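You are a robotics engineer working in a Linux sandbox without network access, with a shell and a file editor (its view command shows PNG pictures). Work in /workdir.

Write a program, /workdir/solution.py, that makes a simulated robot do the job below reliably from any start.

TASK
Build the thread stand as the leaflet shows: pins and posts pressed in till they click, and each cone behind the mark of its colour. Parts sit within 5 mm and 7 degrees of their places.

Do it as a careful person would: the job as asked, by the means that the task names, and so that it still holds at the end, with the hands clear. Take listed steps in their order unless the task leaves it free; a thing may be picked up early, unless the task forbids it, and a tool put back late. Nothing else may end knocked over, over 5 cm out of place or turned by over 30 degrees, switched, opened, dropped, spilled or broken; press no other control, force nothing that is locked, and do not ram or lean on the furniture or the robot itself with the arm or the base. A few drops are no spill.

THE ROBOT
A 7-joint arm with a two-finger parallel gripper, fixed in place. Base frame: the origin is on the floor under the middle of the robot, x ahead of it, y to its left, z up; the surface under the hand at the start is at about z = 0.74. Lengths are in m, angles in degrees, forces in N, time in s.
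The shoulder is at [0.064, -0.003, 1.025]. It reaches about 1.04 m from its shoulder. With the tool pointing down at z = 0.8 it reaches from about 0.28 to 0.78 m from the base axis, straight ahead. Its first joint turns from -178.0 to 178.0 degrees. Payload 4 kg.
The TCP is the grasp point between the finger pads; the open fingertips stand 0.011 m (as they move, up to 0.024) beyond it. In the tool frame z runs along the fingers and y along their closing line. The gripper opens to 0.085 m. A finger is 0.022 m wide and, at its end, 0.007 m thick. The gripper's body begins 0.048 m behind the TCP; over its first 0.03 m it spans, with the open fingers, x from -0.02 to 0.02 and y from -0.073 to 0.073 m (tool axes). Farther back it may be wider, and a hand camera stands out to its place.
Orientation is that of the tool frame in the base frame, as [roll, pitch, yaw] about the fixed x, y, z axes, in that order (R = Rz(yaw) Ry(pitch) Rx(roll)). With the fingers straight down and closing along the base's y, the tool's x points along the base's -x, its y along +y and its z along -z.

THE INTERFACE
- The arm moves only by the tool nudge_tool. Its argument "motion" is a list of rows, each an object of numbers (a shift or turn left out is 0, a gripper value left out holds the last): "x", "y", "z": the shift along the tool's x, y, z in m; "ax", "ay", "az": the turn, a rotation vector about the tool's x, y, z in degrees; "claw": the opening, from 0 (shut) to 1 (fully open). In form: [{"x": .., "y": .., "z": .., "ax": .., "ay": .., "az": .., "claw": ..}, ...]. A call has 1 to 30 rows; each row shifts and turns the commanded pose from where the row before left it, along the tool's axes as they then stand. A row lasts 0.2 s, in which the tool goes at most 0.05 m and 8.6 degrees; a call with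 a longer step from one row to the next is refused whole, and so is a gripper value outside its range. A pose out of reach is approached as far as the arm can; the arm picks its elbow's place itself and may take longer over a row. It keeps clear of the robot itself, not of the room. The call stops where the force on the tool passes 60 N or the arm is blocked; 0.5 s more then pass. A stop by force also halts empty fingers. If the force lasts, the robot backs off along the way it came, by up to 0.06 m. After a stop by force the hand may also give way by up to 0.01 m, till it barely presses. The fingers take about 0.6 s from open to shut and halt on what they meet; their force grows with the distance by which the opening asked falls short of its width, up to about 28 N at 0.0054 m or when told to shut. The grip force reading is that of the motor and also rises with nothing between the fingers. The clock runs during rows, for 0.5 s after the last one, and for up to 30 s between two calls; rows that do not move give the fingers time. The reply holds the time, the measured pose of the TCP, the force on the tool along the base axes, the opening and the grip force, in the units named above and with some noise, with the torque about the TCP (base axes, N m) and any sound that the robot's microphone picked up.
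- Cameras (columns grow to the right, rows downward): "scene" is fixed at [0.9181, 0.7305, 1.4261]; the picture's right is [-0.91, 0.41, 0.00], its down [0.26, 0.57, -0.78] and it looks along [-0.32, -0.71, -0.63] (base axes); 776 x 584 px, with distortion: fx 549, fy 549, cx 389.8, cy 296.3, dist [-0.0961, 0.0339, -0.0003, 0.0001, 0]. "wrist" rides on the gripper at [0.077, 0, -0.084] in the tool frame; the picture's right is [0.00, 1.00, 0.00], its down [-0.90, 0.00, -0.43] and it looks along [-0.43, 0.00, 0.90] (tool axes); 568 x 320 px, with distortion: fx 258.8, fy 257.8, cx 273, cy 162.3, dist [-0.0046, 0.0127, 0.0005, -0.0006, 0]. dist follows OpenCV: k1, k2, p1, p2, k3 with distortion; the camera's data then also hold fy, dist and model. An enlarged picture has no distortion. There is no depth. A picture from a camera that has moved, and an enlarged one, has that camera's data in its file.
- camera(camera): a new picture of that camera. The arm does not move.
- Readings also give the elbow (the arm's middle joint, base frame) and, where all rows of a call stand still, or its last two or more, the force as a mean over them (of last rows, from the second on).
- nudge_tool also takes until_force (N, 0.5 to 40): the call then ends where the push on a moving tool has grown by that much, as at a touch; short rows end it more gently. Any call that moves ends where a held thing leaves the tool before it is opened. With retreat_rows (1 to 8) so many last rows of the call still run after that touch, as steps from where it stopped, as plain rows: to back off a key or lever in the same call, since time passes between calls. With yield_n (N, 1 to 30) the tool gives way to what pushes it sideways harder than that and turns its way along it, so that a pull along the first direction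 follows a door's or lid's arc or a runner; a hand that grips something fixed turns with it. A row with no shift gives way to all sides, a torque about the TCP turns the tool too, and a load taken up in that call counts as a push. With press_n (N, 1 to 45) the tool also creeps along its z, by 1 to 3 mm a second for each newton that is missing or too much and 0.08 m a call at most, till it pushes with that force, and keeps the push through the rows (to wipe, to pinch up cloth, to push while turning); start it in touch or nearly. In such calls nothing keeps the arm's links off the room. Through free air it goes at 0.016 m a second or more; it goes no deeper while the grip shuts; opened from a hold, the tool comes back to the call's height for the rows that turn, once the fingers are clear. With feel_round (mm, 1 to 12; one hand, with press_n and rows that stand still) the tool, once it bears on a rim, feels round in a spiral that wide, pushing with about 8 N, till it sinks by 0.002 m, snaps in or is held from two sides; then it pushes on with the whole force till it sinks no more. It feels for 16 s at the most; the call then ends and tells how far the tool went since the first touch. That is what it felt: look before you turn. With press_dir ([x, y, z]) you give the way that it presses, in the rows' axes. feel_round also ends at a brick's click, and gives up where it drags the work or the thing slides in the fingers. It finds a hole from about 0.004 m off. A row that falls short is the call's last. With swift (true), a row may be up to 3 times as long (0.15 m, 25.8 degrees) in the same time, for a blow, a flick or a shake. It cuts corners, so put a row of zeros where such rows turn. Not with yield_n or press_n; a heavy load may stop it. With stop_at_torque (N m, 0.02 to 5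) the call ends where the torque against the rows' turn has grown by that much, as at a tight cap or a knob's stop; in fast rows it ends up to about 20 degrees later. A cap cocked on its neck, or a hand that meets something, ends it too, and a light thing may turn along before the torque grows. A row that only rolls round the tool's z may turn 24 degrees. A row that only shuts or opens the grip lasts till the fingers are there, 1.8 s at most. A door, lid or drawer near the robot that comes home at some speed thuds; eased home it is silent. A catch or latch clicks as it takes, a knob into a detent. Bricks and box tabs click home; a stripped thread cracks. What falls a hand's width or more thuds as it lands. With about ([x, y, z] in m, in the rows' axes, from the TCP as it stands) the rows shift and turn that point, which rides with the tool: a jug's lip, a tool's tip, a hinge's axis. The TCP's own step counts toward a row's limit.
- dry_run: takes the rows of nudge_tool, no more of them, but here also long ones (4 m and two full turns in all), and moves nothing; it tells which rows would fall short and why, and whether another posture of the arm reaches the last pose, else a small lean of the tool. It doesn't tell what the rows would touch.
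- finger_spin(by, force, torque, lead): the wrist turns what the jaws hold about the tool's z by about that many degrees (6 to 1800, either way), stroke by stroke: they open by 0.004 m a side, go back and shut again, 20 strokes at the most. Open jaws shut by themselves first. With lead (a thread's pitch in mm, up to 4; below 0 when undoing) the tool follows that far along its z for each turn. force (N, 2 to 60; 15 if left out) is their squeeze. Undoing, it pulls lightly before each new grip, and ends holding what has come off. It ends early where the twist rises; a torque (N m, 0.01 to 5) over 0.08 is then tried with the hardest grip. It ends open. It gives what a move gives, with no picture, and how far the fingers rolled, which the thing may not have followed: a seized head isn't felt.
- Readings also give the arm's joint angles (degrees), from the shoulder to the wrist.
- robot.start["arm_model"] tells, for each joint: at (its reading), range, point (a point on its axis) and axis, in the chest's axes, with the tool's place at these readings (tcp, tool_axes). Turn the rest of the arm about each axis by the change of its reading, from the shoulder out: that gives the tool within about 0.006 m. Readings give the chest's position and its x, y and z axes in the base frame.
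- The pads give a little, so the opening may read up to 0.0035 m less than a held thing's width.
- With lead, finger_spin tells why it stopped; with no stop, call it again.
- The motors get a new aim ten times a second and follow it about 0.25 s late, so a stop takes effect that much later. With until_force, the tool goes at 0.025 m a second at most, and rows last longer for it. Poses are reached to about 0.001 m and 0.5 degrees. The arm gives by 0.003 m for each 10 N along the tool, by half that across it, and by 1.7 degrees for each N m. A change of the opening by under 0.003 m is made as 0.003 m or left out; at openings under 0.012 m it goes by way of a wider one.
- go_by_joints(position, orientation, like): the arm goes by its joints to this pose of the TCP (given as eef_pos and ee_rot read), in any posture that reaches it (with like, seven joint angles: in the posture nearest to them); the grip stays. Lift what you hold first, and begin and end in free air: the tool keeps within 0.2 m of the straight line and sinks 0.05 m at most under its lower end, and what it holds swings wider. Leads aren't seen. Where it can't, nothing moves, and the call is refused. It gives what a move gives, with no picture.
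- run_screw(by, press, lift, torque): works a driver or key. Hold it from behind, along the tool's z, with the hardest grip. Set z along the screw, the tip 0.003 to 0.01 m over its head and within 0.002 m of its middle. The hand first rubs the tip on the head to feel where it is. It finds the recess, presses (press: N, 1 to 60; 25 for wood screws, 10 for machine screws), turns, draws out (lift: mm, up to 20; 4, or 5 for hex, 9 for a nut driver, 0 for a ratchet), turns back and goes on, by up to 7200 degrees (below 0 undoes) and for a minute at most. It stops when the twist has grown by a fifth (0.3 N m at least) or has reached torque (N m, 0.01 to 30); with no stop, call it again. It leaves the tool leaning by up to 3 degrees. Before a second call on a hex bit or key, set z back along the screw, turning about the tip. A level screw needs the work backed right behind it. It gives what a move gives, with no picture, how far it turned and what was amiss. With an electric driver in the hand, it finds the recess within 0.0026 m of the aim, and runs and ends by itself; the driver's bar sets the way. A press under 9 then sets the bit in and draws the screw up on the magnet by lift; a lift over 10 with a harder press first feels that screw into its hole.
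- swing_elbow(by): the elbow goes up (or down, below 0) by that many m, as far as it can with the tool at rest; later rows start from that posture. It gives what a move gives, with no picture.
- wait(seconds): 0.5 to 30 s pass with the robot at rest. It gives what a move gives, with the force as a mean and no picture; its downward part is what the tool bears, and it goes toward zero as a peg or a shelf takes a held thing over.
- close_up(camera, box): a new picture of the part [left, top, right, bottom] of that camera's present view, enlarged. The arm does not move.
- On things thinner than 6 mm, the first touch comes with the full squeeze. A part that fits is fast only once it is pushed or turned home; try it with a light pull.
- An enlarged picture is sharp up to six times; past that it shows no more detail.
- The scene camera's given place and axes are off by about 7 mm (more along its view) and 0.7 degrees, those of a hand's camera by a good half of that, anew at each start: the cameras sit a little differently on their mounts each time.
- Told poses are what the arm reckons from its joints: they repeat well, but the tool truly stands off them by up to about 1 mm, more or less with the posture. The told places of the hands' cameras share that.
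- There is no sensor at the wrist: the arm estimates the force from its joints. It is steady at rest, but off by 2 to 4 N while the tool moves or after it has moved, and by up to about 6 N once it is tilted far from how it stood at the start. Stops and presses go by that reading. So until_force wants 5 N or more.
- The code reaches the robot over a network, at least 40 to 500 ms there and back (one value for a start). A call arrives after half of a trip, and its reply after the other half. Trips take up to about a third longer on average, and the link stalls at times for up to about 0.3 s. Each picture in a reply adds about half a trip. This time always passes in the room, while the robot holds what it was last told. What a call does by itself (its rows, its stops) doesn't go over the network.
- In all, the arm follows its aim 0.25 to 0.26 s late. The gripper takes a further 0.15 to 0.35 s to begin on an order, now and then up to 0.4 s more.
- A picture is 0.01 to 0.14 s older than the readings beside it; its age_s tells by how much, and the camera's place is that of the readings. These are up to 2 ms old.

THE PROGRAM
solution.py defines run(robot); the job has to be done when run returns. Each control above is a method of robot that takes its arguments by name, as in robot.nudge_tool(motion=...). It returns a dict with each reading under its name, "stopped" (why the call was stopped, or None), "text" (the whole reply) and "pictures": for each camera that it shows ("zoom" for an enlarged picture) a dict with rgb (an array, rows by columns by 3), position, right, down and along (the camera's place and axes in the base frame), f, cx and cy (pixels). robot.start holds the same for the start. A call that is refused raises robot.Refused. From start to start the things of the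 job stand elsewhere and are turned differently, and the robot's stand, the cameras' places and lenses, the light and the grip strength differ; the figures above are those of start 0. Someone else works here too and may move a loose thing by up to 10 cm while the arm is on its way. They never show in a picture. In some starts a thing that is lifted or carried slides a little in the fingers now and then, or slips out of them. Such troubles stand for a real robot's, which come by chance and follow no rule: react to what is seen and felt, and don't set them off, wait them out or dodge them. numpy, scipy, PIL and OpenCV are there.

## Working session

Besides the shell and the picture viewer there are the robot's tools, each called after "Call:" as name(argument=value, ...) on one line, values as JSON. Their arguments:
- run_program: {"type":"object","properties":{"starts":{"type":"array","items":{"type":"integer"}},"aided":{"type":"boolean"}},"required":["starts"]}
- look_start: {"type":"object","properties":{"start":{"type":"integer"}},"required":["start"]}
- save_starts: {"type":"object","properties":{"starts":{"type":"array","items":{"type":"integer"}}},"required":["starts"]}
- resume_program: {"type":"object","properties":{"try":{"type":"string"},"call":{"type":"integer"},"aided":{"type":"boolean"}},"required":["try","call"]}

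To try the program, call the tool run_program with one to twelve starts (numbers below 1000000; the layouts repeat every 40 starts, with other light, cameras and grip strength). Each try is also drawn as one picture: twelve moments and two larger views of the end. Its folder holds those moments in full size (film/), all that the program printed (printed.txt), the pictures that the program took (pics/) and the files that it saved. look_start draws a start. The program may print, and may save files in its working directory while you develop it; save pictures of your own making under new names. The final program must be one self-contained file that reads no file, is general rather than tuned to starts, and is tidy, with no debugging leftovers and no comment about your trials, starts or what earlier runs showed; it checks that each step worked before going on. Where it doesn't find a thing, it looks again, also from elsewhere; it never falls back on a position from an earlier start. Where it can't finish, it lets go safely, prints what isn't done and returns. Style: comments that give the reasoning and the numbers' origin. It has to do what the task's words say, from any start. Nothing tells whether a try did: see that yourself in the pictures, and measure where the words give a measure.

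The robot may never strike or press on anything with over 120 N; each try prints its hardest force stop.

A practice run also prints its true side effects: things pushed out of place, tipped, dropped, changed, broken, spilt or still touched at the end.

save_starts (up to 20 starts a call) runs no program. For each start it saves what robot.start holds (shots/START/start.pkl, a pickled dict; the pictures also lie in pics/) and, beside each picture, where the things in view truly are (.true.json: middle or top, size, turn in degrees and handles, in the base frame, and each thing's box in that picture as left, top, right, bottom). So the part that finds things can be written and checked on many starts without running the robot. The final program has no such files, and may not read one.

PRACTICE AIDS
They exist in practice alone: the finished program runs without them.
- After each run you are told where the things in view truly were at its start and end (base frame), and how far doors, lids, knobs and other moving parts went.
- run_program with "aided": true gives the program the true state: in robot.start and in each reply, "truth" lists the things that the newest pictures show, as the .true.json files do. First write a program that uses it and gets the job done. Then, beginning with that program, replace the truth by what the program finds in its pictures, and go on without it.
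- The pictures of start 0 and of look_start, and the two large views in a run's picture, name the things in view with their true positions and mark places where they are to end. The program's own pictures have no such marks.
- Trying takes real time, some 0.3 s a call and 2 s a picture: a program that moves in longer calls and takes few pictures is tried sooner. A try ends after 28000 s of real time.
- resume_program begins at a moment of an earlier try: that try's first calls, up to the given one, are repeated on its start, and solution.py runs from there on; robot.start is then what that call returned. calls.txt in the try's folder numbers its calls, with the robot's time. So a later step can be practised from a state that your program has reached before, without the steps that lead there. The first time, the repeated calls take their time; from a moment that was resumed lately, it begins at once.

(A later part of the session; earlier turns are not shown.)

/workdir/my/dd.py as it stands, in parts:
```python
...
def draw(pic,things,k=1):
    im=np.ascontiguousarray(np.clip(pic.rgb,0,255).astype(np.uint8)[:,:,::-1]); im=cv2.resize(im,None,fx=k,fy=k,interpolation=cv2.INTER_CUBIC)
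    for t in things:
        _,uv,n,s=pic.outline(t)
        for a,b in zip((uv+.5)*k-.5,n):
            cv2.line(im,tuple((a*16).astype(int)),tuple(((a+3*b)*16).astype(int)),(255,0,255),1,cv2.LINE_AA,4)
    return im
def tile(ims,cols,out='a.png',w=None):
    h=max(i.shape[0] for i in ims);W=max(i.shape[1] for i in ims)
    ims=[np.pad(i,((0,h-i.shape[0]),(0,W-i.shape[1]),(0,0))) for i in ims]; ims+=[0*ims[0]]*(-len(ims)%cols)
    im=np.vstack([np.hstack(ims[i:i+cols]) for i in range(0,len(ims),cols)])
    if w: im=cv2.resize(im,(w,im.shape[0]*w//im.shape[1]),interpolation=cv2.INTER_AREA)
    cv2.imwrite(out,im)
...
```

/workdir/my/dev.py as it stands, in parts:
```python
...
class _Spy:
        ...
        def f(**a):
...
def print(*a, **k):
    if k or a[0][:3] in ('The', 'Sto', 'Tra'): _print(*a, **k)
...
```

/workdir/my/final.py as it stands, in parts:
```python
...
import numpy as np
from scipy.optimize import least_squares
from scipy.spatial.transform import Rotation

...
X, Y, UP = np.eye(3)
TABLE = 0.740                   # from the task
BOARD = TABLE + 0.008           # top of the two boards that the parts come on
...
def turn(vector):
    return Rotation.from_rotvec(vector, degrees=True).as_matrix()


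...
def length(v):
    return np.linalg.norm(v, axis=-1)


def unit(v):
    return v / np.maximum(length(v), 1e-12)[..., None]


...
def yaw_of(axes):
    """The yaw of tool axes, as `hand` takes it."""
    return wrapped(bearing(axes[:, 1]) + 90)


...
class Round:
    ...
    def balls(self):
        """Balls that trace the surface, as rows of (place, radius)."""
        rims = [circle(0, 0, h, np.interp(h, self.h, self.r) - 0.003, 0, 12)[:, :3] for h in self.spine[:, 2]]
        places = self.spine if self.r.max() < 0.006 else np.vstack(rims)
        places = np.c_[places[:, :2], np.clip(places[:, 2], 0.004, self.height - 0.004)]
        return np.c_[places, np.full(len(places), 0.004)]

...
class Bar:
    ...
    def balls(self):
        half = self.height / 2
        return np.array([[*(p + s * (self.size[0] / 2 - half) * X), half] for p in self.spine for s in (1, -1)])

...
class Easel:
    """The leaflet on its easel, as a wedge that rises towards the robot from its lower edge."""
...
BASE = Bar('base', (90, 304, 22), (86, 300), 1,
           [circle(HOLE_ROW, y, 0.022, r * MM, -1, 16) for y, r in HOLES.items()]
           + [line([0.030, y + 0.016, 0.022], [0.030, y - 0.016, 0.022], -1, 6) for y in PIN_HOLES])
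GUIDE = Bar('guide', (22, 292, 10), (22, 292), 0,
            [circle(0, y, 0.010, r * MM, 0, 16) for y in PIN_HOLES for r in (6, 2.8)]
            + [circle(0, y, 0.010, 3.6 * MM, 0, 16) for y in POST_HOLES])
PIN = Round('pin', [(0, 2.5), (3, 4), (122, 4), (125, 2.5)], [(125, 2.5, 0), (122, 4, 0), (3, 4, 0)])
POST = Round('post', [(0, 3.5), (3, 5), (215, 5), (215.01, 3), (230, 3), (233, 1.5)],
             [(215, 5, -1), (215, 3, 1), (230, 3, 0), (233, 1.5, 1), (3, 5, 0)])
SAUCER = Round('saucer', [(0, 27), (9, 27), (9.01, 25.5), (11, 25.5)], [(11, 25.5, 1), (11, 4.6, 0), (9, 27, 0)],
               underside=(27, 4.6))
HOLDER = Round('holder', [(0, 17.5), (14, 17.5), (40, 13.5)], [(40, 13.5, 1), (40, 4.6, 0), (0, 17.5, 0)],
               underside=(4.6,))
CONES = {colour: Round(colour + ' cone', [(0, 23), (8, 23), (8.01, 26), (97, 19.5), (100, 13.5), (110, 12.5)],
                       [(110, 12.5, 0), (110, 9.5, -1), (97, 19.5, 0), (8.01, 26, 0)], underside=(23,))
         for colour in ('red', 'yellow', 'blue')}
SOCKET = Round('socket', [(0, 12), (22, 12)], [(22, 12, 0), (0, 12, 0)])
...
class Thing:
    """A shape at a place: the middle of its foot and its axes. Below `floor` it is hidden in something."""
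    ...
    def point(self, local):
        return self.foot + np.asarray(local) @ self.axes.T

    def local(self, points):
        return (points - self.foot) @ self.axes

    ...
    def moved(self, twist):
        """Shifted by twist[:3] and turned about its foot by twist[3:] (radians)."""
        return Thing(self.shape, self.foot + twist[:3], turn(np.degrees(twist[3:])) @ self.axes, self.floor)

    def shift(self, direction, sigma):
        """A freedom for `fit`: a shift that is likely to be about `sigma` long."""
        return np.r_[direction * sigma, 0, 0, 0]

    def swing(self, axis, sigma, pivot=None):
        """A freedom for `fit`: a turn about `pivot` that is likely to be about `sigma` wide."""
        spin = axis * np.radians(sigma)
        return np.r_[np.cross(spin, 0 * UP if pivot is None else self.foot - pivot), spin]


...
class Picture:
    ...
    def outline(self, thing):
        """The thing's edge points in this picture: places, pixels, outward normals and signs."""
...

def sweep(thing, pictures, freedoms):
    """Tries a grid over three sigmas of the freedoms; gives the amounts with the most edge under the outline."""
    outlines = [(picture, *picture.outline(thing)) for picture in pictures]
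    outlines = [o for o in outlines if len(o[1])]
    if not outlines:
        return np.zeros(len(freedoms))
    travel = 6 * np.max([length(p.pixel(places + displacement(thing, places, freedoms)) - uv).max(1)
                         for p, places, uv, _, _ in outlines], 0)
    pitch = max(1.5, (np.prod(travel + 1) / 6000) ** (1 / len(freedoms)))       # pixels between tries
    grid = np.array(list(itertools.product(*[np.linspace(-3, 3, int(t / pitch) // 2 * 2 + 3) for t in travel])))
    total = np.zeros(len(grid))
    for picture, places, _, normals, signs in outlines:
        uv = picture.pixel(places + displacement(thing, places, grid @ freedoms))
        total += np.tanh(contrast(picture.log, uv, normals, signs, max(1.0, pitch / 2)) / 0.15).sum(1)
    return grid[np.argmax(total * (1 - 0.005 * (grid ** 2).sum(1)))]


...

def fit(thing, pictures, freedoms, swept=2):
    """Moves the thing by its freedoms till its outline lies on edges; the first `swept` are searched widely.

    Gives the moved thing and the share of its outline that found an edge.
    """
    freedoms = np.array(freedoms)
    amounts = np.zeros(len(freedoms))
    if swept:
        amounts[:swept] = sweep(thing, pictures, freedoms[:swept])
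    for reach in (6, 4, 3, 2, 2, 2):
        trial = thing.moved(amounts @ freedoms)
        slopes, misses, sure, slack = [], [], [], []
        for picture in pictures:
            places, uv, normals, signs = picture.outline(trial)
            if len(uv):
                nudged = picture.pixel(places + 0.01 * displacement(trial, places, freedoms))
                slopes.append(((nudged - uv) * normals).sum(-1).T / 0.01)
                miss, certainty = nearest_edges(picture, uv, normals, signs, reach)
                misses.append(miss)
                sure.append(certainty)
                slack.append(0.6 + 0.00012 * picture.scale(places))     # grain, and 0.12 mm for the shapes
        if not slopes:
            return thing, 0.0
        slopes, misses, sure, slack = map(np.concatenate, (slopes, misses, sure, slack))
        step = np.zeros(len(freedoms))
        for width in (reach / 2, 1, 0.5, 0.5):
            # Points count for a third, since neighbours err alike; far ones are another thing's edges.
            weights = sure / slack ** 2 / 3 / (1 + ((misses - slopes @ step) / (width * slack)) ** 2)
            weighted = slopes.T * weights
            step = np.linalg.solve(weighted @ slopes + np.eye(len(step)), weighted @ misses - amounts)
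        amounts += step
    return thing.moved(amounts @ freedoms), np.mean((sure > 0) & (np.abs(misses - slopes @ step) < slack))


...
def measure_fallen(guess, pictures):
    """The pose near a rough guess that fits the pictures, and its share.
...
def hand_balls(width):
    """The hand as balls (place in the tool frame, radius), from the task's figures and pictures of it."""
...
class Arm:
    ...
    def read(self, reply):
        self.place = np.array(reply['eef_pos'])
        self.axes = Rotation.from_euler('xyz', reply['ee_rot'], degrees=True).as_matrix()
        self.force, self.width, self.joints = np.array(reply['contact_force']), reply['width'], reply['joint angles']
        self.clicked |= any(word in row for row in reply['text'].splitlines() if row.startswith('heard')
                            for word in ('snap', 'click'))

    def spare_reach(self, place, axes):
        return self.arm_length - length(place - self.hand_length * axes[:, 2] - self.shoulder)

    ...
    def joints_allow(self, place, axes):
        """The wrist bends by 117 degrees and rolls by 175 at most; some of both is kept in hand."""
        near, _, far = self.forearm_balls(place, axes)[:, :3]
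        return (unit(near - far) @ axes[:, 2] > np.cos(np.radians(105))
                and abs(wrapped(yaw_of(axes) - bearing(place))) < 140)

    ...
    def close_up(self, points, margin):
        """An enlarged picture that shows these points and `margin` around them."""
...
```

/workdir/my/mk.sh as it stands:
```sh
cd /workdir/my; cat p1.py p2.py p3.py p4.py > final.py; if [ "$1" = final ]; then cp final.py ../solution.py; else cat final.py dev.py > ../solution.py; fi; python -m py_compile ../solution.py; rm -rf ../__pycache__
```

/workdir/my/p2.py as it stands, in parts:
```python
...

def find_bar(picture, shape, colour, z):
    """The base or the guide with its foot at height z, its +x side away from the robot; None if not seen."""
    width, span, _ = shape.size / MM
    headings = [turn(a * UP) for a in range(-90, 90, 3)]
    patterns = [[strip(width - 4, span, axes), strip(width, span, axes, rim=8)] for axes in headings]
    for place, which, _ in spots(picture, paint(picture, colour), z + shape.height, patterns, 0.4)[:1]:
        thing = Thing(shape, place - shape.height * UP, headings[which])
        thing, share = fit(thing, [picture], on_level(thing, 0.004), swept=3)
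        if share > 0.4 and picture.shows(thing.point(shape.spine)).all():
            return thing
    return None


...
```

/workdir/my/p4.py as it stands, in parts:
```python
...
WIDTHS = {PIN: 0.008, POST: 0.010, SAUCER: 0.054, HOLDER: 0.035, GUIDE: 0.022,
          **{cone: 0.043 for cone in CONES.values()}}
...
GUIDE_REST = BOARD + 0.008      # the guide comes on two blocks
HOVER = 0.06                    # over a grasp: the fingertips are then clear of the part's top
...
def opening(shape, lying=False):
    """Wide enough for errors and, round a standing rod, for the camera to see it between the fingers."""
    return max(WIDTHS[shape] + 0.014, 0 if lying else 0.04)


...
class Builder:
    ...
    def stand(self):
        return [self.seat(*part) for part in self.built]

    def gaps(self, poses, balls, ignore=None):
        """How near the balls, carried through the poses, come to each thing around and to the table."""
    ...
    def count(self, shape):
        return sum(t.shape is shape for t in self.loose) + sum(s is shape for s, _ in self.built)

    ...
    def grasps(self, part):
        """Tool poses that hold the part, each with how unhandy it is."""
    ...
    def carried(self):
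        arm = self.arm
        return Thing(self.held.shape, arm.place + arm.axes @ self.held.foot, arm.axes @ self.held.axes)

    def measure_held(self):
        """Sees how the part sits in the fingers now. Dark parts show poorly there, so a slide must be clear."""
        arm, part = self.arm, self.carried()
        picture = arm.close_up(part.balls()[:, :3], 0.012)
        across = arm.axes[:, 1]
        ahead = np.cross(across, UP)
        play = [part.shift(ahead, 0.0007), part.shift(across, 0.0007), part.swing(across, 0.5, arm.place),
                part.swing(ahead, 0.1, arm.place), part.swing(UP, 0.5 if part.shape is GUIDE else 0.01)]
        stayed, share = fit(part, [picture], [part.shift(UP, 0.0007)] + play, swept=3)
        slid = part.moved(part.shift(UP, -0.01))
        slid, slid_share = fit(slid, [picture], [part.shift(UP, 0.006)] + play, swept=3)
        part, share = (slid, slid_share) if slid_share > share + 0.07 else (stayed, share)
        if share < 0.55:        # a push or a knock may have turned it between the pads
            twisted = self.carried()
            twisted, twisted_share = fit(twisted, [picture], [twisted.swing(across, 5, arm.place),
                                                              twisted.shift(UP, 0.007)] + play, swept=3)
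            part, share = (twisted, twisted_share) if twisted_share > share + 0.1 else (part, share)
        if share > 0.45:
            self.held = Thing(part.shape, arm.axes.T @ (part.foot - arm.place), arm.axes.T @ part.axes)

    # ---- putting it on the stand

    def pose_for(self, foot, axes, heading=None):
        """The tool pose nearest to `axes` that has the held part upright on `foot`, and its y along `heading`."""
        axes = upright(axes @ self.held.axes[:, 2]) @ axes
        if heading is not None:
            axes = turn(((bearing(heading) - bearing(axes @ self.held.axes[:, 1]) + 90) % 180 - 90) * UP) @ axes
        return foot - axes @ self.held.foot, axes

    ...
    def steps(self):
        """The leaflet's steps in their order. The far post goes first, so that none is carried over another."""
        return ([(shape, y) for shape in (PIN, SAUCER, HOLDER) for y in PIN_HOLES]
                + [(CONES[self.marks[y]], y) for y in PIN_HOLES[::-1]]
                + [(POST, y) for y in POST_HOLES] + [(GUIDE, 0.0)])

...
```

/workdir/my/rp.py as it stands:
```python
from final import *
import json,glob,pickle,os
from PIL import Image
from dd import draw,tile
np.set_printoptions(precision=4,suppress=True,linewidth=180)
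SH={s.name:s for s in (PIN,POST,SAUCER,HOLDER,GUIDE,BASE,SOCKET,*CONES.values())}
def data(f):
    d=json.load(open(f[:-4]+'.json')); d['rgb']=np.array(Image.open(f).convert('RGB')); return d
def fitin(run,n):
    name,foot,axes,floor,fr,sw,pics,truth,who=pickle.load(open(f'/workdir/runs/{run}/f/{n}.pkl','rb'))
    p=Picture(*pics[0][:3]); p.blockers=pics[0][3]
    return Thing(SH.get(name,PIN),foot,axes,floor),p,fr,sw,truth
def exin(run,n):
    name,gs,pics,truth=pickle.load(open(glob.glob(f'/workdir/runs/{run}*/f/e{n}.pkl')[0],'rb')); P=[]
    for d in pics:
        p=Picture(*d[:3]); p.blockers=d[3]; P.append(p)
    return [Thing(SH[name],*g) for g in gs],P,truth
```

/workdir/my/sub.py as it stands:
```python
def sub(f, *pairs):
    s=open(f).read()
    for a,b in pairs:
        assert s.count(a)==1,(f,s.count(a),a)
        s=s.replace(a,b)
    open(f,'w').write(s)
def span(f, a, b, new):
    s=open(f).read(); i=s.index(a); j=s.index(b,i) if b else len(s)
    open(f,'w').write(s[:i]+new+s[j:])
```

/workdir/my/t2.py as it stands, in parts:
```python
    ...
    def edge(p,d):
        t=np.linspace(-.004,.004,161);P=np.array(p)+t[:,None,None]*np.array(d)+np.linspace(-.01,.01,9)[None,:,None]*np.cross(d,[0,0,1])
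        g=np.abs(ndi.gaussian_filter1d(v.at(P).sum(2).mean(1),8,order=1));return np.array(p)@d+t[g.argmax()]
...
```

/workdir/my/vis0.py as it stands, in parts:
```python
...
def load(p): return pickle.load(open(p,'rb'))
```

View /workdir/runs/022_start200/film.png

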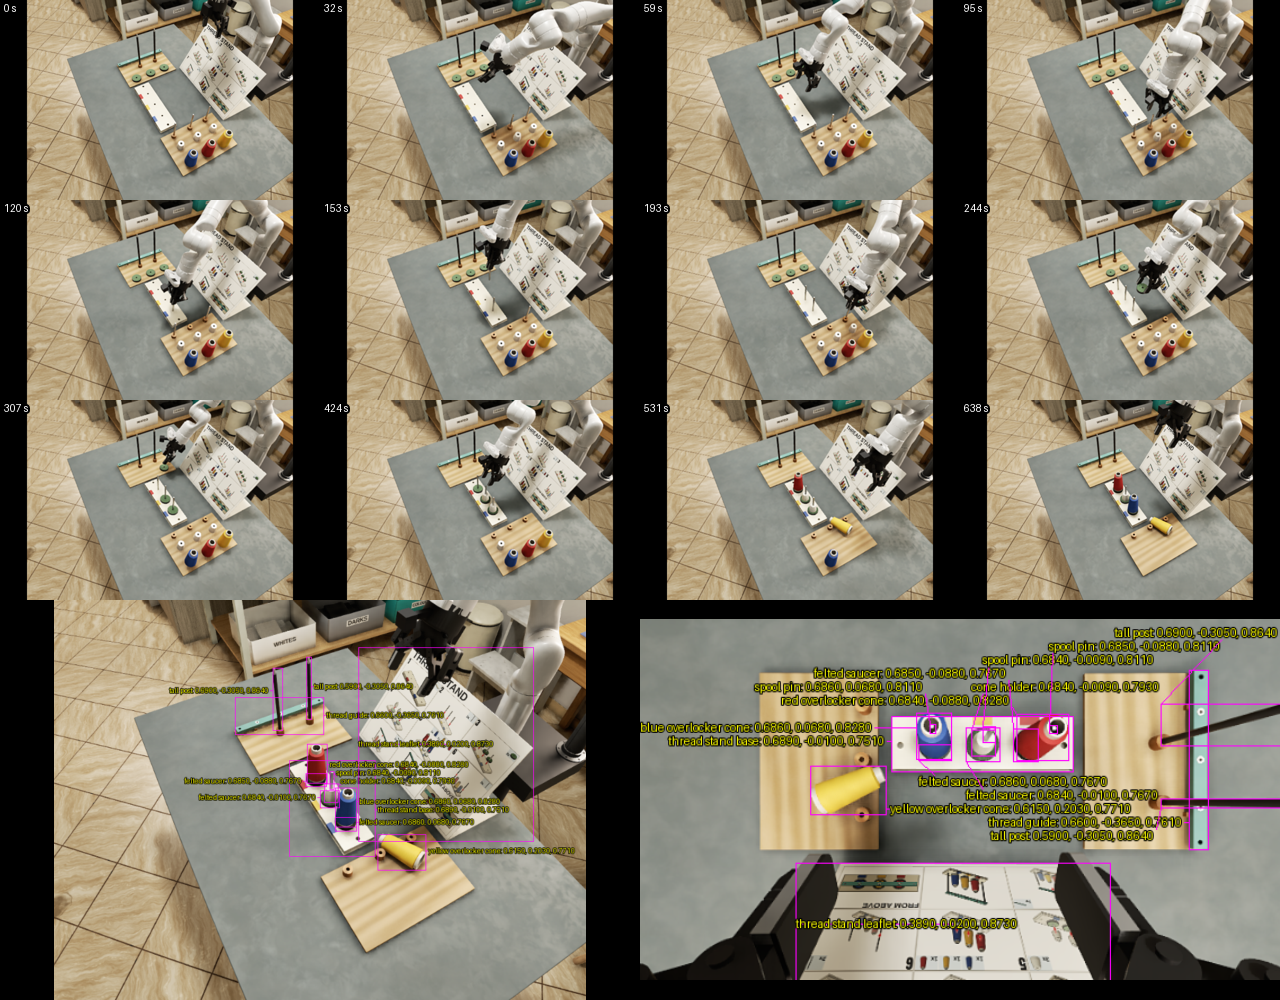

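```bash
cd /workdir/my; cat > ob.py <<'EOF'
# an offline Builder
from rp import *
class R:
    Refused=RuntimeError
    start=pickle.load(open(sorted(glob.glob('/workdir/shots/*/start.pkl'))[0],'rb'))
    def camera(s,camera): return {'pictures':{'wrist':s.start['pictures']['wrist']}}
def builder(stage='cone'):
    b=Builder(R()); b.base=Thing(BASE,[.688,-.01,TABLE]); b.leaflet=Thing(Easel(),[.494,0,TABLE]); b.marks={-.078:'red',0.:'yellow',.078:'blue'}
    b.to_do=b.steps()
    while stage not in b.to_do[0][0].name: b.built.append(b.to_do.pop(0))
    b.loose=[Thing(SOCKET,[x,.187,BOARD]) for x in (.57,.66,.75)]+[Thing(SOCKET,[x,-.305,BOARD]) for x in (.59,.69)]
    left=[s for s,_ in b.to_do]
    b.loose+=[Thing(POST,[x,-.305,BOARD]) for x in (.59,.69)[:left.count(POST)]]+[Thing(GUIDE,[.66,-.365,GUIDE_REST],turn(90*UP))]
    b.loose+=[Thing(PIN,[x,.187,BOARD]) for x in (.75,.66,.57)[:left.count(PIN)]]+[Thing(SAUCER,[x,-.225,BOARD]) for x in (.75,.66,.57)[:left.count(SAUCER)]]
    b.loose+=[Thing(HOLDER,[x,.247,BOARD]) for x in (.75,.66,.57)[:left.count(HOLDER)]]+[Thing(CONES[c],[x,.327,BOARD]) for c,x in (('red',.66),('yellow',.57),('blue',.75)) if CONES[c] in left]
    return b
def why(b,part,n=30):
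    W=opening(part.shape,part.lying),WIDTHS[part.shape]; balls=np.vstack([hand_balls(w) for w in W])
    things=[t for t in b.loose+b.stand()+[b.base,b.leaflet] if t is not part]
    for place,axes,cost in sorted(b.grasps(part),key=lambda g:g[2])[:n]:
        g=b.gaps([(place+z*UP,axes) for z in np.linspace(0,HOVER,6)],balls,part); k=g.argmin()
        print('c %.3f yaw %4.0f lean %2.0f'%(cost,yaw_of(axes),np.degrees(np.arccos(min(1,-axes[2,2])))),'spare %.3f'%b.arm.spare_reach(place+.08*UP,axes),b.arm.joints_allow(place,axes),'%.1f'%(g[k]*1e3),(things[k].shape.name,things[k].foot[:2].round(2)) if k<len(things) else 'table')
if __name__=='__main__':
    G,P,tr=exin('022_start200',104); t,q=max((measure_fallen(g,P) for g in G),key=lambda r:r[1]); print(t.foot,t.top)
    b=builder(); b.loose=[x for x in b.loose if x.shape not in CONES.values()]+[t]; why(b,t)
EOF
python ob.py; grep -a -B7 -A12 'c304 !!' ../runs/022_start204/log.txt | cut -c1-150; grep -a -B4 'c324 !!' ../runs/022_start204/log.txt | cut -c1-150;  grep -a 'post' ../runs/022_start211/log.txt | grep -a 'measure_loose\|measure_rod' | cut -c1-130 | head -14
```

```text
[0.5923 0.2535 0.7782] [0.6367 0.1534 0.7686]
c 0.103 yaw  114 lean 50 spare 0.074 True -35.3 ('pin', array([0.68, 0.07]))
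c 0.109 yaw  114 lean 42 spare 0.085 True -13.9 ('pin', array([0.68, 0.07]))
c 0.111 yaw  -66 lean 50 spare 0.074 True -35.3 ('pin', array([0.68, 0.07]))
c 0.114 yaw  -66 lean 40 spare 0.087 True -29.9 ('holder', array([0.68, 0.07]))
c 0.224 yaw  114 lean  5 spare 0.123 True -5.5 ('socket', array([0.66, 0.19]))
c 0.226 yaw  -66 lean  5 spare 0.123 True -5.5 ('socket', array([0.66, 0.19]))
c 0.230 yaw  114 lean 25 spare 0.105 True -5.1 ('socket', array([0.66, 0.19]))
c 0.232 yaw  -66 lean 25 spare 0.105 True -11.6 ('pin', array([0.68, 0.07]))
c 0.236 yaw  114 lean 15 spare 0.130 True -7.4 ('socket', array([0.66, 0.19]))
c 0.238 yaw  -66 lean 15 spare 0.130 True -7.4 ('socket', array([0.66, 0.19]))
c 0.242 yaw  114 lean 40 spare 0.123 True -5.2 ('socket', array([0.66, 0.19]))
c 0.245 yaw  -66 lean 40 spare 0.123 True -5.2 ('socket', array([0.66, 0.19]))
  410 c295  f102 check_base base q 0.93 [ 0.6877 -0.0087  0.74  ] d [0.  0.1 0. ] lean 0.0 
  410 c296  f103 sight holder q 0.83 [ 0.6842 -0.0099  0.773 ] d [ 0.5 -1.2  0. ] lean 0.0 
  410 c297  f104 measure_held yellow cone q 0.25 [ 0.6445 -0.0032  0.9085] d [-0.2 -0.4  0.2] lean 0.1 
  410 c297  f105 measure_held yellow cone q 0.29 [ 0.6445 -0.0031  0.8852] d [  0.6  -0.4 -13.1] lean 0.3 
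  410 c297  f106 measure_held yellow cone q 0.31 [ 0.6445 -0.0028  0.8912] d [  1.1  -0.2 -17.2] lean 0.6 
  421 c303    . touch  [0.682, -0.0087, 0.8747] F [-0.9, -1.1, 2.8] w 0.0408
  422 c304    . touch  [0.6814, -0.008, 0.8745] F [-1.1, 0.9, 1.9] w 0.0408
  422 c304 !! insert it sticks on the way down [ 0.6814 -0.008   0.8745] [-12.8, 39.7, -23.2, 93.2, 42.2, 30.4, -45.8]
  427 c309  f107 check_base base q 0.94 [ 0.6876 -0.0089  0.74  ] d [-0.1 -0.1  0. ] lean 0.0 
  427 c310  f108 sight holder q 0.84 [ 0.6842 -0.0097  0.773 ] d [ 0.6 -0.9  0. ] lean 0.0 
  427 c311  f109 measure_held yellow cone q 0.24 [ 0.6439 -0.0029  0.908 ] d [-0.4 -1.1  0.2] lean 0.7 
  427 c311  f110 measure_held yellow cone q 0.28 [ 0.6458 -0.0029  0.8857] d [  0.9  -0.9 -12.1] lean 0.3 
  427 c311  f111 measure_held yellow cone q 0.70 [0.6216 0.0028 0.9035] d [ 5.9 -0.5 -8.6] lean 16.0 
  435 c317    . touch  [0.6776, -0.0094, 0.9702] F [-1.8, 1.7, 0.3] w 0.0408
  444 c323    . touch  [0.6792, -0.0097, 0.9108] F [-2.3, 0.2, 2.3] w 0.0408
  445 c324    . touch  [0.6792, -0.0095, 0.9106] F [-1.1, 2.1, 3.8] w 0.0408
  445 c324 !! insert it sticks on the way down [ 0.6792 -0.0095  0.9106] [14.3, 31.5, 15.6, 109.1, 67.5, 0.9, -81.0]
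  450 c329  f112 check_base base q 0.79 [ 0.6879 -0.0089  0.74  ] d [ 0.3 -0.   0. ] lean 0.0 
  450 c330  f113 sight holder q 0.26 [ 0.6838 -0.0085  0.773 ] d [-0.1  0.3  0. ] lean 0.0 
  450 c331  f114 measure_held yellow cone q 0.28 [ 0.6435 -0.0099  0.9075] d [-0.1 -0.8 -0.1] lean 0.1 
  427 c311  f111 measure_held yellow cone q 0.70 [0.6216 0.0028 0.9035] d [ 5.9 -0.5 -8.6] lean 16.0 
  435 c317    . touch  [0.6776, -0.0094, 0.9702] F [-1.8, 1.7, 0.3] w 0.0408
  444 c323    . touch  [0.6792, -0.0097, 0.9108] F [-2.3, 0.2, 2.3] w 0.0408
  445 c324    . touch  [0.6792, -0.0095, 0.9106] F [-1.1, 2.1, 3.8] w 0.0408
  445 c324 !! insert it sticks on the way down [ 0.6792 -0.0095  0.9106] [14.3, 31.5, 15.6, 109.1, 67.5, 0.9, -81.0]
   32 c18  f7 measure_rod post q 0.65 [ 0.6897 -0.3053  0.748 ] d [-1.7  0.7 -0. ] lean 0.5 
   32 c19  f10 measure_rod post q 0.71 [ 0.5896 -0.3056  0.748 ] d [ 0.3  0.3 -0. ] lean 0.1 
   41 c26  f17 measure_rod post q 0.26 [0.6605 0.186  0.748 ] d [ 1.4 12.2 -0.4] lean 3.2 
   41 c27  f20 measure_rod post q 0.23 [0.7502 0.1869 0.748 ] d [-1.3 -2.2 -0. ] lean 0.6 
   41 c28  f23 measure_rod post q 0.12 [0.5705 0.1855 0.748 ] d [ 0.5 22.6 -1.2] lean 5.8 
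  472 c333  f117 measure_rod post q 0.69 [ 0.5899 -0.3051  0.748 ] d [-0.1  0.3 -0. ] lean 0.1 
  474 c335  f119 measure_rod post q 0.41 [ 0.5896 -0.3048  0.748 ] d [ 5.5 -2.7 -0.1] lean 1.6 
  478 c344  f126 measure_rod post q 0.71 [ 0.5896 -0.3057  0.748 ] d [ 0.1  0.5 -0. ] lean 0.1 
  482 c346  f128 measure_rod post q 0.38 [ 0.5897 -0.3053  0.748 ] d [ 5.5 -2.4 -0.1] lean 1.6 
  487 c355  f135 measure_rod post q 0.68 [ 0.5896 -0.3056  0.748 ] d [ 0.2  0.4 -0. ] lean 0.1 
  491 c357  f137 measure_rod post q 0.38 [ 0.5898 -0.305   0.748 ] d [ 5.6 -2.5 -0.1] lean 1.6 
  496 c366  f144 measure_rod post q 0.71 [ 0.5898 -0.3054  0.748 ] d [ 0.1  0.4 -0. ] lean 0.1 
  499 c368  f146 measure_rod post q 0.70 [ 0.5899 -0.3052  0.748 ] d [ 0.   0.2 -0. ] lean 0.0 
  500 c370  f148 measure_rod post q 0.70 [ 0.59   -0.3051  0.748 ] d [ 0.   0.2 -0. ] lean 0.0 
```

```bash
cd /workdir/my; cat dd.py | head -30; grep -a 'take True\|yellow' ../runs/022_start204/log.txt | tail -16 | cut -c1-140; cat > d8.py <<'EOF'
import sys,cv2
from dd import tile
import numpy as np
ims=[cv2.imread('/workdir/runs/%s/f/%s.jpg'%tuple(a.split(':'))) for a in sys.argv[2:]]
n=int(sys.argv[1]); ims+=[0*ims[0]]*(-len(ims)%n)
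cv2.imwrite('a.png',np.vstack([np.hstack(ims[i:i+n]) for i in range(0,len(ims),n)]))
EOF
python d8.py 2 022_start204:104 022_start204:111 022_start204:114 022_start204:113 022_start211:117 022_start211:119
```

```text
from p1 import *
import pickle,glob
np.set_printoptions(precision=4,suppress=True,linewidth=160)
def load(p): return pickle.load(open(p,'rb'))
def draw(pic,things,k=1):
    im=np.ascontiguousarray(np.clip(pic.rgb,0,255).astype(np.uint8)[:,:,::-1]); im=cv2.resize(im,None,fx=k,fy=k,interpolation=cv2.INTER_CUBIC)
    for t in things:
        _,uv,n,s=pic.outline(t)
        for a,b in zip((uv+.5)*k-.5,n):
            cv2.line(im,tuple((a*16).astype(int)),tuple(((a+3*b)*16).astype(int)),(255,0,255),1,cv2.LINE_AA,4)
    return im
def tile(ims,cols,out='a.png',w=None):
    h=max(i.shape[0] for i in ims);W=max(i.shape[1] for i in ims)
    ims=[np.pad(i,((0,h-i.shape[0]),(0,W-i.shape[1]),(0,0))) for i in ims]; ims+=[0*ims[0]]*(-len(ims)%cols)
    im=np.vstack([np.hstack(ims[i:i+cols]) for i in range(0,len(ims),cols)])
    if w: im=cv2.resize(im,(w,im.shape[0]*w//im.shape[1]),interpolation=cv2.INTER_AREA)
    cv2.imwrite(out,im)
SH={'spool pin':PIN,'tall post':POST,'felted saucer':SAUCER,'cone holder':HOLDER,'thread guide':GUIDE,'thread stand base':BASE,**{c+' overlocker cone':s for c,s in CONES.items()}}
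def things(truth): return [Thing(SH[t['name']],[*t['centre'][:2],t['foot_top_z'][0]],turn((t['yaw']-90)*UP)) for t in truth]
def flat(t,s=.002): return [t.shift(X,s),t.shift(Y,s)]+([t.swing(UP,1)] if isinstance(t.shape,Bar) else [])
  406 c293 take True yaw 30 t0 25 w 0.0424 [11.9, 40.0, -34.2, 97.0, 49.4, 31.3, -44.0] cpu 0.5
  410 c297  f104 measure_held yellow cone q 0.25 [ 0.6445 -0.0032  0.9085] d [-0.2 -0.4  0.2] lean 0.1 
  410 c297  f105 measure_held yellow cone q 0.29 [ 0.6445 -0.0031  0.8852] d [  0.6  -0.4 -13.1] lean 0.3 
  410 c297  f106 measure_held yellow cone q 0.31 [ 0.6445 -0.0028  0.8912] d [  1.1  -0.2 -17.2] lean 0.6 
  427 c311  f109 measure_held yellow cone q 0.24 [ 0.6439 -0.0029  0.908 ] d [-0.4 -1.1  0.2] lean 0.7 
  427 c311  f110 measure_held yellow cone q 0.28 [ 0.6458 -0.0029  0.8857] d [  0.9  -0.9 -12.1] lean 0.3 
  427 c311  f111 measure_held yellow cone q 0.70 [0.6216 0.0028 0.9035] d [ 5.9 -0.5 -8.6] lean 16.0 
  450 c331  f114 measure_held yellow cone q 0.28 [ 0.6435 -0.0099  0.9075] d [-0.1 -0.8 -0.1] lean 0.1 
  450 c331  f115 measure_held yellow cone q 0.21 [ 0.6445 -0.0081  0.914 ] d [ 0.8  1.  16.5] lean 0.1 
  450 c331  f116 measure_held yellow cone q 0.23 [ 0.6395 -0.009   0.9132] d [1.5 0.1 5.5] lean 3.0 
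  468 c341  f117 is_seated yellow cone q 0.99 [ 0.685  -0.0099  0.7728] d [ 1.1 -1.  -0.2] lean 0.0 
  468 c341 install yellow cone 0.0 [-23.2, 36.6, -36.2, 90.2, 37.2, 38.5, -28.5] cpu 2.0
  480 c348 take True yaw 30 t0 25 w 0.0429 [9.3, 59.4, -39.1, 57.4, 41.9, 49.3, -16.5] cpu 0.3
  512 c371 take True yaw -30 t0 20 w 0.0099 [-47.7, 33.5, -30.1, 79.9, 23.2, 51.7, -16.9] cpu 0.5
  554 c402 take True yaw -30 t0 20 w 0.0099 [-37.2, 45.4, -28.6, 57.7, 27.1, 62.1, -19.2] cpu 0.4
  588 c431 take True yaw 0 t0 15 w 0.0221 [-49.1, 61.8, -34.4, 59.5, 27.4, 53.3, 19.9] cpu 0.2
```

View /workdir/my/a.png

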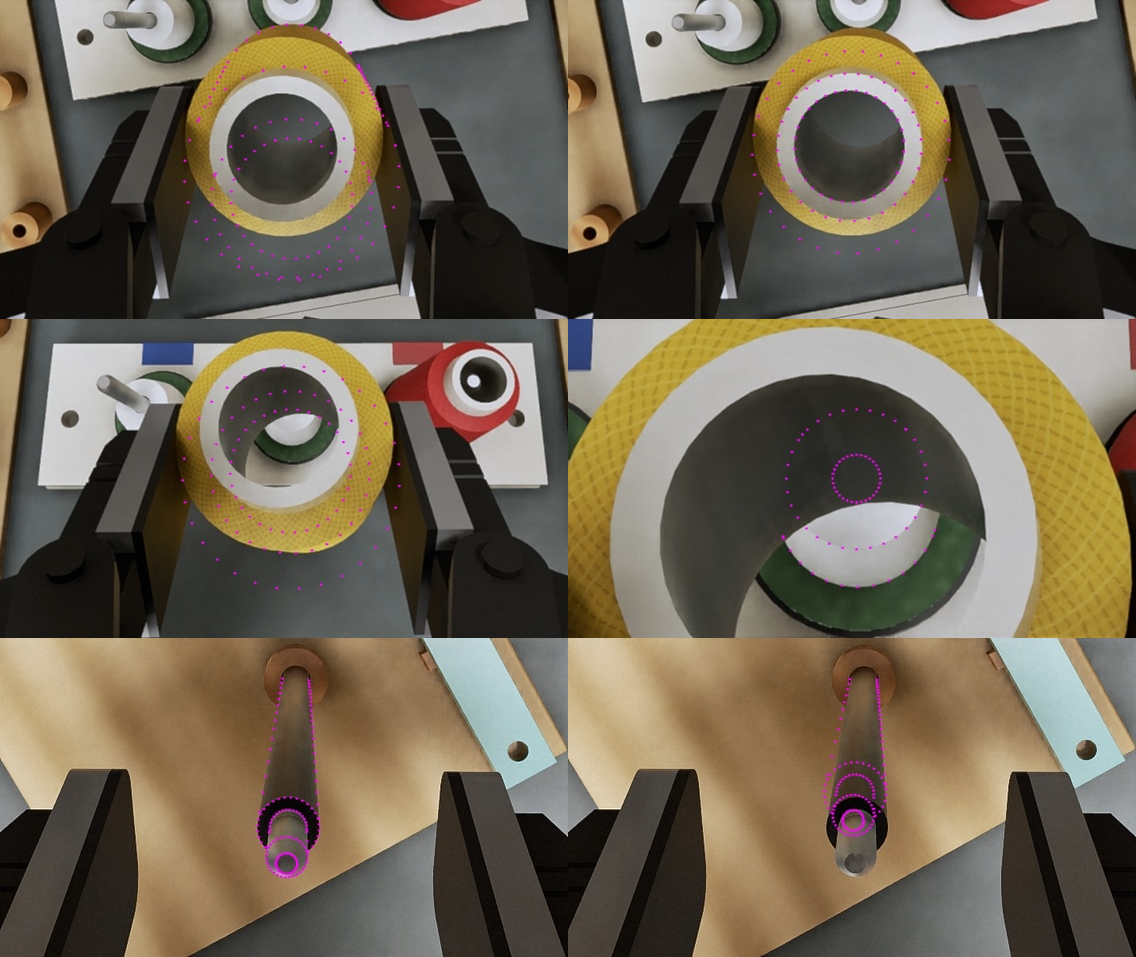

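```bash
cd /workdir/my; cp final.py final_old.py; cat > ed2.py <<'EOF'
from sub import *
sub('p1.py',
('''def sweep(thing, pictures, freedoms):
    """Tries a grid over three sigmas of the freedoms; gives the amounts with the most edge under the outline."""''',
'''def sweep(thing, pictures, freedoms):
    """Tries a grid over three sigmas of the freedoms; gives the amounts at the four peaks of edge under the outline."""'''),
("""    if not outlines:
        return np.zeros(len(freedoms))
""","""    if not outlines:
        return []
"""),
("""    grid = np.array(list(itertools.product(*[np.linspace(-3, 3, int(t / pitch) // 2 * 2 + 3) for t in travel])))
""","""    counts = [int(t / pitch) // 2 * 2 + 3 for t in travel]
    grid = np.array(list(itertools.product(*[np.linspace(-3, 3, count) for count in counts])))
"""),
("""    return grid[np.argmax(total * (1 - 0.005 * (grid ** 2).sum(1)))]
""","""    total *= 1 - 0.005 * (grid ** 2).sum(1)
    peaks = np.flatnonzero(total == maximum_filter(total.reshape(counts), 3).ravel())
    return list(grid[peaks[np.argsort(-total[peaks])[:4]]])
"""),
("from scipy.optimize import least_squares\n","from scipy.ndimage import maximum_filter\nfrom scipy.optimize import least_squares\n"))
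span('p1.py','def fit(thing','    for reach in (6','''def refine(thing, pictures, freedoms, amounts):
    """Draws the outline onto the edges near it; gives the amounts and the share of the outline that found an edge."""
''')
sub('p1.py',("            return thing, 0.0\n","            return amounts, 0.0\n"),
("""        amounts += step
    return thing.moved(amounts @ freedoms), np.mean((sure > 0) & (np.abs(misses - slopes @ step) < slack))""",
'''        amounts = amounts + step
    return amounts, np.mean((sure > 0) & (np.abs(misses - slopes @ step) < slack))


def fit(thing, pictures, freedoms, swept=2):
    """Moves the thing by its freedoms till its outline lies on edges; the first `swept` are searched widely.

    Rings and shadows make false peaks, so several starts are refined. Gives the moved thing and its share.
    """
    freedoms = np.array(freedoms)
    starts = [np.zeros(swept)] + sweep(thing, pictures, freedoms[:swept])
    results = [refine(thing, pictures, freedoms, np.r_[start, np.zeros(len(freedoms) - swept)]) for start in starts]
    amounts, share = max(results, key=lambda result: result[1] - 0.004 * result[0] @ result[0])
    return thing.moved(amounts @ freedoms), share'''))
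EOF
python ed2.py; grep -n 'swept=0' p?.py; sh mk.sh; nproc; cat > d9.py <<'EOF'
from rp import *
import final_old as O, sys, time
from multiprocessing import Pool
from collections import defaultdict
def one(a):
    run,n=a; name,foot,axes,floor,fr,sw,pics,truth,who=pickle.load(open(f'/workdir/runs/{run}/f/{n}.pkl','rb'))
    if name=='hole' or who=='calibrate': return None
    t,p,fr,sw,_=fitin(run,n); t0=time.process_time(); a,qa=O.fit(t,[p],fr,sw); t1=time.process_time(); b,qb=fit(t,[p],fr,sw)
    return run,n,who,name.split()[-1],qa,qb,length(a.top-b.top)*1e3,t1-t0,time.process_time()-t1
J=[(os.path.basename(d),int(os.path.basename(f)[:-4])) for r in sys.argv[1:] for d in sorted(glob.glob(f'/workdir/runs/{r}*')) for f in glob.glob(d+'/f/[0-9]*.pkl')]
R=[r for r in Pool().map(one,J) if r]; pickle.dump(R,open('R9.pkl','wb')); D=defaultdict(list)
for r in R: D[r[2:4]].append(r[4:])
for k,v in sorted(D.items()):
    v=np.array(v); print(*k,len(v),'old',np.percentile(v[:,0],[0,10,50]).round(2),'new',np.percentile(v[:,1],[0,10,50,100]).round(2),'moved>1mm',((v[:,2]>1)&(v[:,1]>.45)).sum(),'t %.2f %.2f'%tuple(v[:,3:].mean(0)))
EOF
time python d9.py 022
```

```text
2
check_base base 191 old [0.54 0.73 0.85] new [0.54 0.73 0.86 1.  ] moved>1mm 0 t 0.02 0.04
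examine_socket socket 104 old [0.   0.06 0.64] new [0.   0.08 0.65 0.93] moved>1mm 0 t 0.02 0.07
find_bar base 12 old [0.45 0.46 0.55] new [0.46 0.48 0.55 0.83] moved>1mm 3 t 0.06 0.10
find_bar guide 12 old [0.85 0.86 0.93] new [0.85 0.86 0.93 0.96] moved>1mm 0 t 0.07 0.11
find_base base 12 old [0.45 0.45 0.54] new [0.45 0.45 0.54 0.82] moved>1mm 0 t 0.01 0.02
is_seated cone 35 old [0.89 0.92 0.96] new [0.89 0.93 0.97 0.99] moved>1mm 0 t 0.11 0.16
is_seated guide 11 old [0.8  0.8  0.84] new [0.8  0.8  0.84 0.87] moved>1mm 0 t 0.04 0.06
is_seated holder 36 old [0.64 0.66 0.73] new [0.64 0.67 0.73 0.83] moved>1mm 0 t 0.07 0.12
is_seated pin 36 old [0.73 0.78 0.83] new [0.73 0.78 0.83 0.88] moved>1mm 0 t 0.08 0.12
is_seated post 22 old [0.71 0.75 0.87] new [0.71 0.75 0.87 0.92] moved>1mm 0 t 0.15 0.21
is_seated saucer 36 old [0.73 0.77 0.83] new [0.73 0.77 0.84 0.9 ] moved>1mm 0 t 0.09 0.13
measure_held cone 77 old [0.21 0.29 0.97] new [0.24 0.3  0.97 1.  ] moved>1mm 0 t 0.09 0.15
measure_held guide 22 old [0.74 0.81 0.89] new [0.74 0.81 0.89 0.95] moved>1mm 0 t 0.03 0.07
measure_held holder 72 old [0.88 0.92 0.96] new [0.88 0.92 0.96 0.99] moved>1mm 0 t 0.06 0.11
measure_held pin 72 old [0.38 0.67 0.77] new [0.46 0.71 0.77 0.85] moved>1mm 2 t 0.10 0.15
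measure_held post 44 old [0.55 0.57 0.64] new [0.59 0.6  0.64 0.8 ] moved>1mm 7 t 0.15 0.21
measure_held saucer 72 old [0.42 0.86 0.92] new [0.42 0.86 0.92 0.98] moved>1mm 0 t 0.05 0.10
measure_loose cone 76 old [0.94 0.96 0.98] new [0.94 0.96 0.98 0.99] moved>1mm 0 t 0.09 0.15
measure_loose guide 22 old [0.69 0.82 0.91] new [0.69 0.82 0.91 0.99] moved>1mm 0 t 0.03 0.07
measure_loose holder 74 old [0.   0.96 0.97] new [0.   0.96 0.97 1.  ] moved>1mm 0 t 0.06 0.11
measure_loose saucer 74 old [0.84 0.93 0.98] new [0.84 0.93 0.98 1.  ] moved>1mm 0 t 0.06 0.10
measure_loose socket 120 old [0.6  0.67 0.75] new [0.6  0.69 0.76 0.9 ] moved>1mm 0 t 0.02 0.06
measure_rod pin 135 old [0.15 0.33 0.82] new [0.2  0.37 0.82 0.92] moved>1mm 3 t 0.06 0.11
measure_rod post 111 old [0.07 0.14 0.7 ] new [0.1  0.14 0.71 1.  ] moved>1mm 7 t 0.09 0.15
sight holder 37 old [0.26 0.73 0.8 ] new [0.26 0.73 0.8  0.88] moved>1mm 0 t 0.01 0.06
sight pin 72 old [0.82 0.83 0.86] new [0.82 0.83 0.86 0.96] moved>1mm 0 t 0.04 0.09
sight post 22 old [0.63 0.65 0.73] new [0.63 0.65 0.73 0.87] moved>1mm 0 t 0.10 0.16
real	2m17.218s
user	4m18.385s
sys	0m12.268s
```

```bash
cd /workdir/my; cat > t2.py <<'EOF'
from rp import *
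R=pickle.load(open('R9.pkl','rb'))
for r in sorted(R):
    if r[6]>1 and r[5]>.45 and r[2]!='find_bar' or r[2]=='measure_held' and r[5]<.5: print(r[0][-3:],r[1],r[2],r[3],'%.2f %.2f %.1f'%r[4:7],end=' | ')
print()
ims=[]
for n in (104,109,114):
    t,p,fr,sw,_=fitin('022_start204',n); ac=unit(fr[2][:3]); ah=unit(fr[1][:3]); piv=t.point(.085*UP)
    g=t.moved(t.shift(UP,-.01))
    s,q=fit(g,[p],[g.shift(UP,.006),g.shift(ah,.003),g.shift(ac,.001),g.swing(ac,4,piv),g.swing(ah,.5,piv)],3)
    print(n,q,(s.point(.085*UP)-piv)@np.c_[ah,ac,UP]*1e3,s.lean, s.axes[:,2]@np.c_[ah,ac]); ims.append(draw(p,[s]))
tile(ims,3,w=1400)
EOF
python t2.py
```

```text
200 32 measure_held pin 0.38 0.59 5.9 | 200 63 measure_held saucer 0.42 0.42 0.0 | 201 7 measure_rod post 0.74 1.00 4.5 | 201 105 measure_held cone 0.23 0.29 0.5 | 201 131 measure_held post 0.60 0.60 14.4 | 203 7 measure_rod post 0.69 0.80 3.2 | 203 9 measure_rod pin 0.43 0.50 14.1 | 203 129 measure_held post 0.56 0.65 13.6 | 204 97 measure_held cone 0.24 0.27 3.2 | 204 104 measure_held cone 0.25 0.28 0.6 | 204 105 measure_held cone 0.29 0.28 12.6 | 204 106 measure_held cone 0.31 0.34 3.4 | 204 109 measure_held cone 0.24 0.24 0.0 | 204 110 measure_held cone 0.28 0.29 5.6 | 204 114 measure_held cone 0.28 0.29 0.2 | 204 115 measure_held cone 0.21 0.28 2.2 | 204 116 measure_held cone 0.23 0.30 5.2 | 205 9 measure_rod pin 0.36 0.47 18.7 | 205 121 measure_held post 0.61 0.62 9.2 | 206 7 measure_rod post 0.80 0.95 4.2 | 206 50 measure_held pin 0.52 0.74 5.7 | 206 131 measure_held post 0.56 0.60 13.9 | 208 38 measure_held pin 0.46 0.46 1.0 | 208 118 measure_held cone 0.40 0.40 0.0 | 208 137 measure_held post 0.55 0.63 13.5 | 210 134 measure_held post 0.55 0.60 3.8 | 211 7 measure_rod post 0.65 0.87 4.4 | 211 9 measure_rod pin 0.43 0.48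 16.3 | 211 119 measure_rod post 0.41 0.70 6.2 | 211 128 measure_rod post 0.38 0.70 6.2 | 211 137 measure_rod post 0.38 0.70 6.3 | 211 161 measure_held post 0.55 0.63 15.0 | 
104 0.9829059829059829 [-4.3398 -0.9571 -8.1229] 3.1779415164180618 [-0.0548 -0.0081]
109 0.9824561403508771 [-4.1999 -0.2653 -7.7409] 4.1821890061955305 [-0.0723 -0.0095]
114 0.7307692307692307 [-6.0693 -0.8176  1.8607] 1.3656800765212649 [-0.0233 -0.0036]
```

```bash
cd /workdir/my; cat > ed3.py <<'EOF'
from sub import *
sub('p2.py',("def find_bar(",'''def measure_in_hand(part, picture, pads, across):
    """A held part as the picture shows it, and its share; `across` is the closing line of the pads at `pads`.

    It may have slid out of the fingers a little, or a knock may have turned it between them. Dark parts
    show poorly in the hand, so either must fit clearly better than that it has stayed.
    """
    ahead = np.cross(across, UP)
    play = [part.shift(across, 0.0007), part.swing(ahead, 0.1, pads), part.swing(UP, 0.5 if part.shape is GUIDE else 0.01)]

    def near(guess, down, forward, twist):
        freedoms = [guess.shift(UP, down), guess.shift(ahead, forward), guess.swing(across, twist, pads)]
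        return fit(guess, [picture], freedoms + play, swept=3)

    best = near(part, 0.0007, 0.0007, 0.5)
    for other in (near(part.moved(part.shift(UP, -0.01)), 0.006, 0.002, 1), near(part, 0.007, 0.002, 5)):
        best = other if other[1] > best[1] + 0.07 else best
    return best


def find_bar('''))
span('p4.py','    def measure_held(','    # ---- putting it on','''    def measure_held(self):
        """Sees how the part sits in the fingers now."""
        arm, part = self.arm, self.carried()
        part, share = measure_in_hand(part, arm.close_up(part.balls()[:, :3], 0.012), arm.place, arm.axes[:, 1])
        if share > 0.45:
            self.held = Thing(part.shape, arm.axes.T @ (part.foot - arm.place), arm.axes.T @ part.axes)

''')
EOF
python ed3.py; sh mk.sh; cat > d10.py <<'EOF'
from rp import *
import sys,re
from multiprocessing import Pool
from collections import defaultdict
def one(a):
    run,n=a; t,p,fr,sw,truth=fitin(run,n)
    if len(fr)!=6 or length(fr[0][:3])>.001: return
    ac=unit(fr[2][:3]); ah=unit(fr[1][:3])
    # pivot from the two swings
    A=np.vstack([np.cross(np.eye(3),-f[3:]).T for f in fr[3:5]]); d=np.linalg.lstsq(-A if 0 else np.vstack([np.array([np.cross(f[3:],e) for e in np.eye(3)]).T for f in fr[3:5]]),np.r_[fr[3][:3],fr[4][:3]],rcond=None)[0]
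    pads=t.foot-d; s,q=measure_in_hand(t,p,pads,ac)
    return run,n,t.shape.name.split()[-1],q,((s.point(t.local(pads))-pads)@np.c_[ah,ac,UP]*1e3).round(1),np.degrees(np.arccos(min(1,s.axes[:,2]@t.axes[:,2])))
J=[]
for r in sys.argv[1:]:
  for d in sorted(glob.glob(f'/workdir/runs/{r}*')):
    J+=[(os.path.basename(d),int(n)) for n in re.findall(r' f(\d+) measure_held',open(d+'/log.txt').read())]
R=[r for r in Pool().map(one,J) if r]; D=defaultdict(list)
for r in R:
    D[r[2]].append(r[3])
    if length(r[4])>3.5 or r[3]<.5 or r[5]>2: print(r[0][-3:],r[1],r[2],'%.2f'%r[3],r[4],'%.1f'%r[5])
for k,v in D.items(): print(k,len(v),np.percentile(v,[0,10,50]).round(2))
EOF
time python d10.py 022 019
```

```text
200 63 saucer 0.94 [ 0.6 -0.7 -4.3] 0.7
201 105 cone 0.77 [ -0.6  -0.5 -18.2] 0.1
201 112 cone 0.97 [-2.4  0.4 -3.3] 1.3
202 40 pin 0.56 [ 0.9  0.8 -7.6] 0.7
202 49 pin 0.59 [ 1.4  1.  -6.4] 0.3
202 114 cone 0.42 [-0.   0.   0.1] 0.3
202 132 post 0.46 [0.1 0.8 0.1] 0.1
204 62 saucer 0.99 [-1.1 -1.  -0.8] 3.9
204 97 cone 0.98 [  1.6  -0.8 -22.7] 0.2
204 104 cone 0.89 [-4.8 -1.1 -8. ] 2.7
204 109 cone 0.88 [-4.7 -0.4 -7.5] 3.6
204 114 cone 0.77 [-6.6 -0.9  1.8] 0.2
206 56 saucer 0.97 [0.3 0.  0.4] 3.4
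208 38 pin 0.78 [ -0.8  -0.3 -14.1] 0.4
208 118 cone 0.96 [-2.3 -0.4 -4.2] 1.2
103 57 pin 0.57 [ 0.8 -0.7 -8.5] 1.1
103 61 pin 0.49 [ 0.1 -0.2  0.1] 0.1
110 44 pin 0.57 [  3.3  -0.3 -12.2] 4.1
110 48 pin 0.53 [ 2.4 -0.4  2.4] 11.5
110 52 pin 0.27 [2.4 0.3 6.1] 0.1
110 56 pin 0.32 [-0.2  0.1 -3.2] 10.7
110 60 pin 0.49 [ -1.8   0.4 -12.3] 9.3
110 64 pin 0.43 [ -2.3  -0.  -14.2] 0.5
110 68 pin 0.47 [ -1.8   0.1 -11.3] 0.3
112 33 pin 0.80 [ -0.4  -0.1 -14.8] 0.6
114 46 saucer 0.95 [ 0.   0.5 -6. ] 3.5
115 111 post 0.74 [  0.6   0.5 -14.4] 1.4
116 25 pin 0.38 [-0.2 -0.3 -0. ] 0.1
116 39 pin 0.48 [-0.  -0.6 -0. ] 0.1
116 81 cone 0.44 [-0.3 -0.9 -0. ] 0.0
116 87 cone 0.43 [ 0.1 -0.8 -9. ] 0.4
116 100 post 0.53 [-3.6 -0.2 -6.1] 1.3
121 101 post 0.43 [ 0.6 -0.1  0.3] 0.2
pin 82 [0.27 0.53 0.77]
saucer 66 [0.85 0.89 0.93]
holder 66 [0.88 0.92 0.96]
cone 67 [0.42 0.81 0.97]
post 42 [0.43 0.6  0.64]
guide 20 [0.77 0.83 0.9 ]
real	1m16.318s
user	2m21.937s
sys	0m7.532s
```

```bash
cd /workdir/my; cat > d11.py <<'EOF'
from rp import *
import sys
def load(run,n):
    t,p,fr,sw,truth=fitin(run,n); ac=unit(fr[2][:3])
    d=np.linalg.lstsq(np.vstack([np.array([np.cross(f[3:],e) for e in np.eye(3)]).T for f in fr[3:5]]),np.r_[fr[3][:3],fr[4][:3]],rcond=None)[0]
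    return t,p,t.foot-d,ac
if __name__=='__main__':
  ims=[]
  for a in sys.argv[1:]:
    r,n=a.split(':'); t,p,pads,ac=load(os.path.basename(glob.glob(f'/workdir/runs/0[12][92]_start{r}')[0]),n); s,q=measure_in_hand(t,p,pads,ac); ims.append(draw(p,[s]))
  tile(ims,3,w=1500)
EOF
python d11.py 202:114 202:132 202:40 116:25 116:81 116:87 121:101 201:105 116:100
```

```text
(no output)
```

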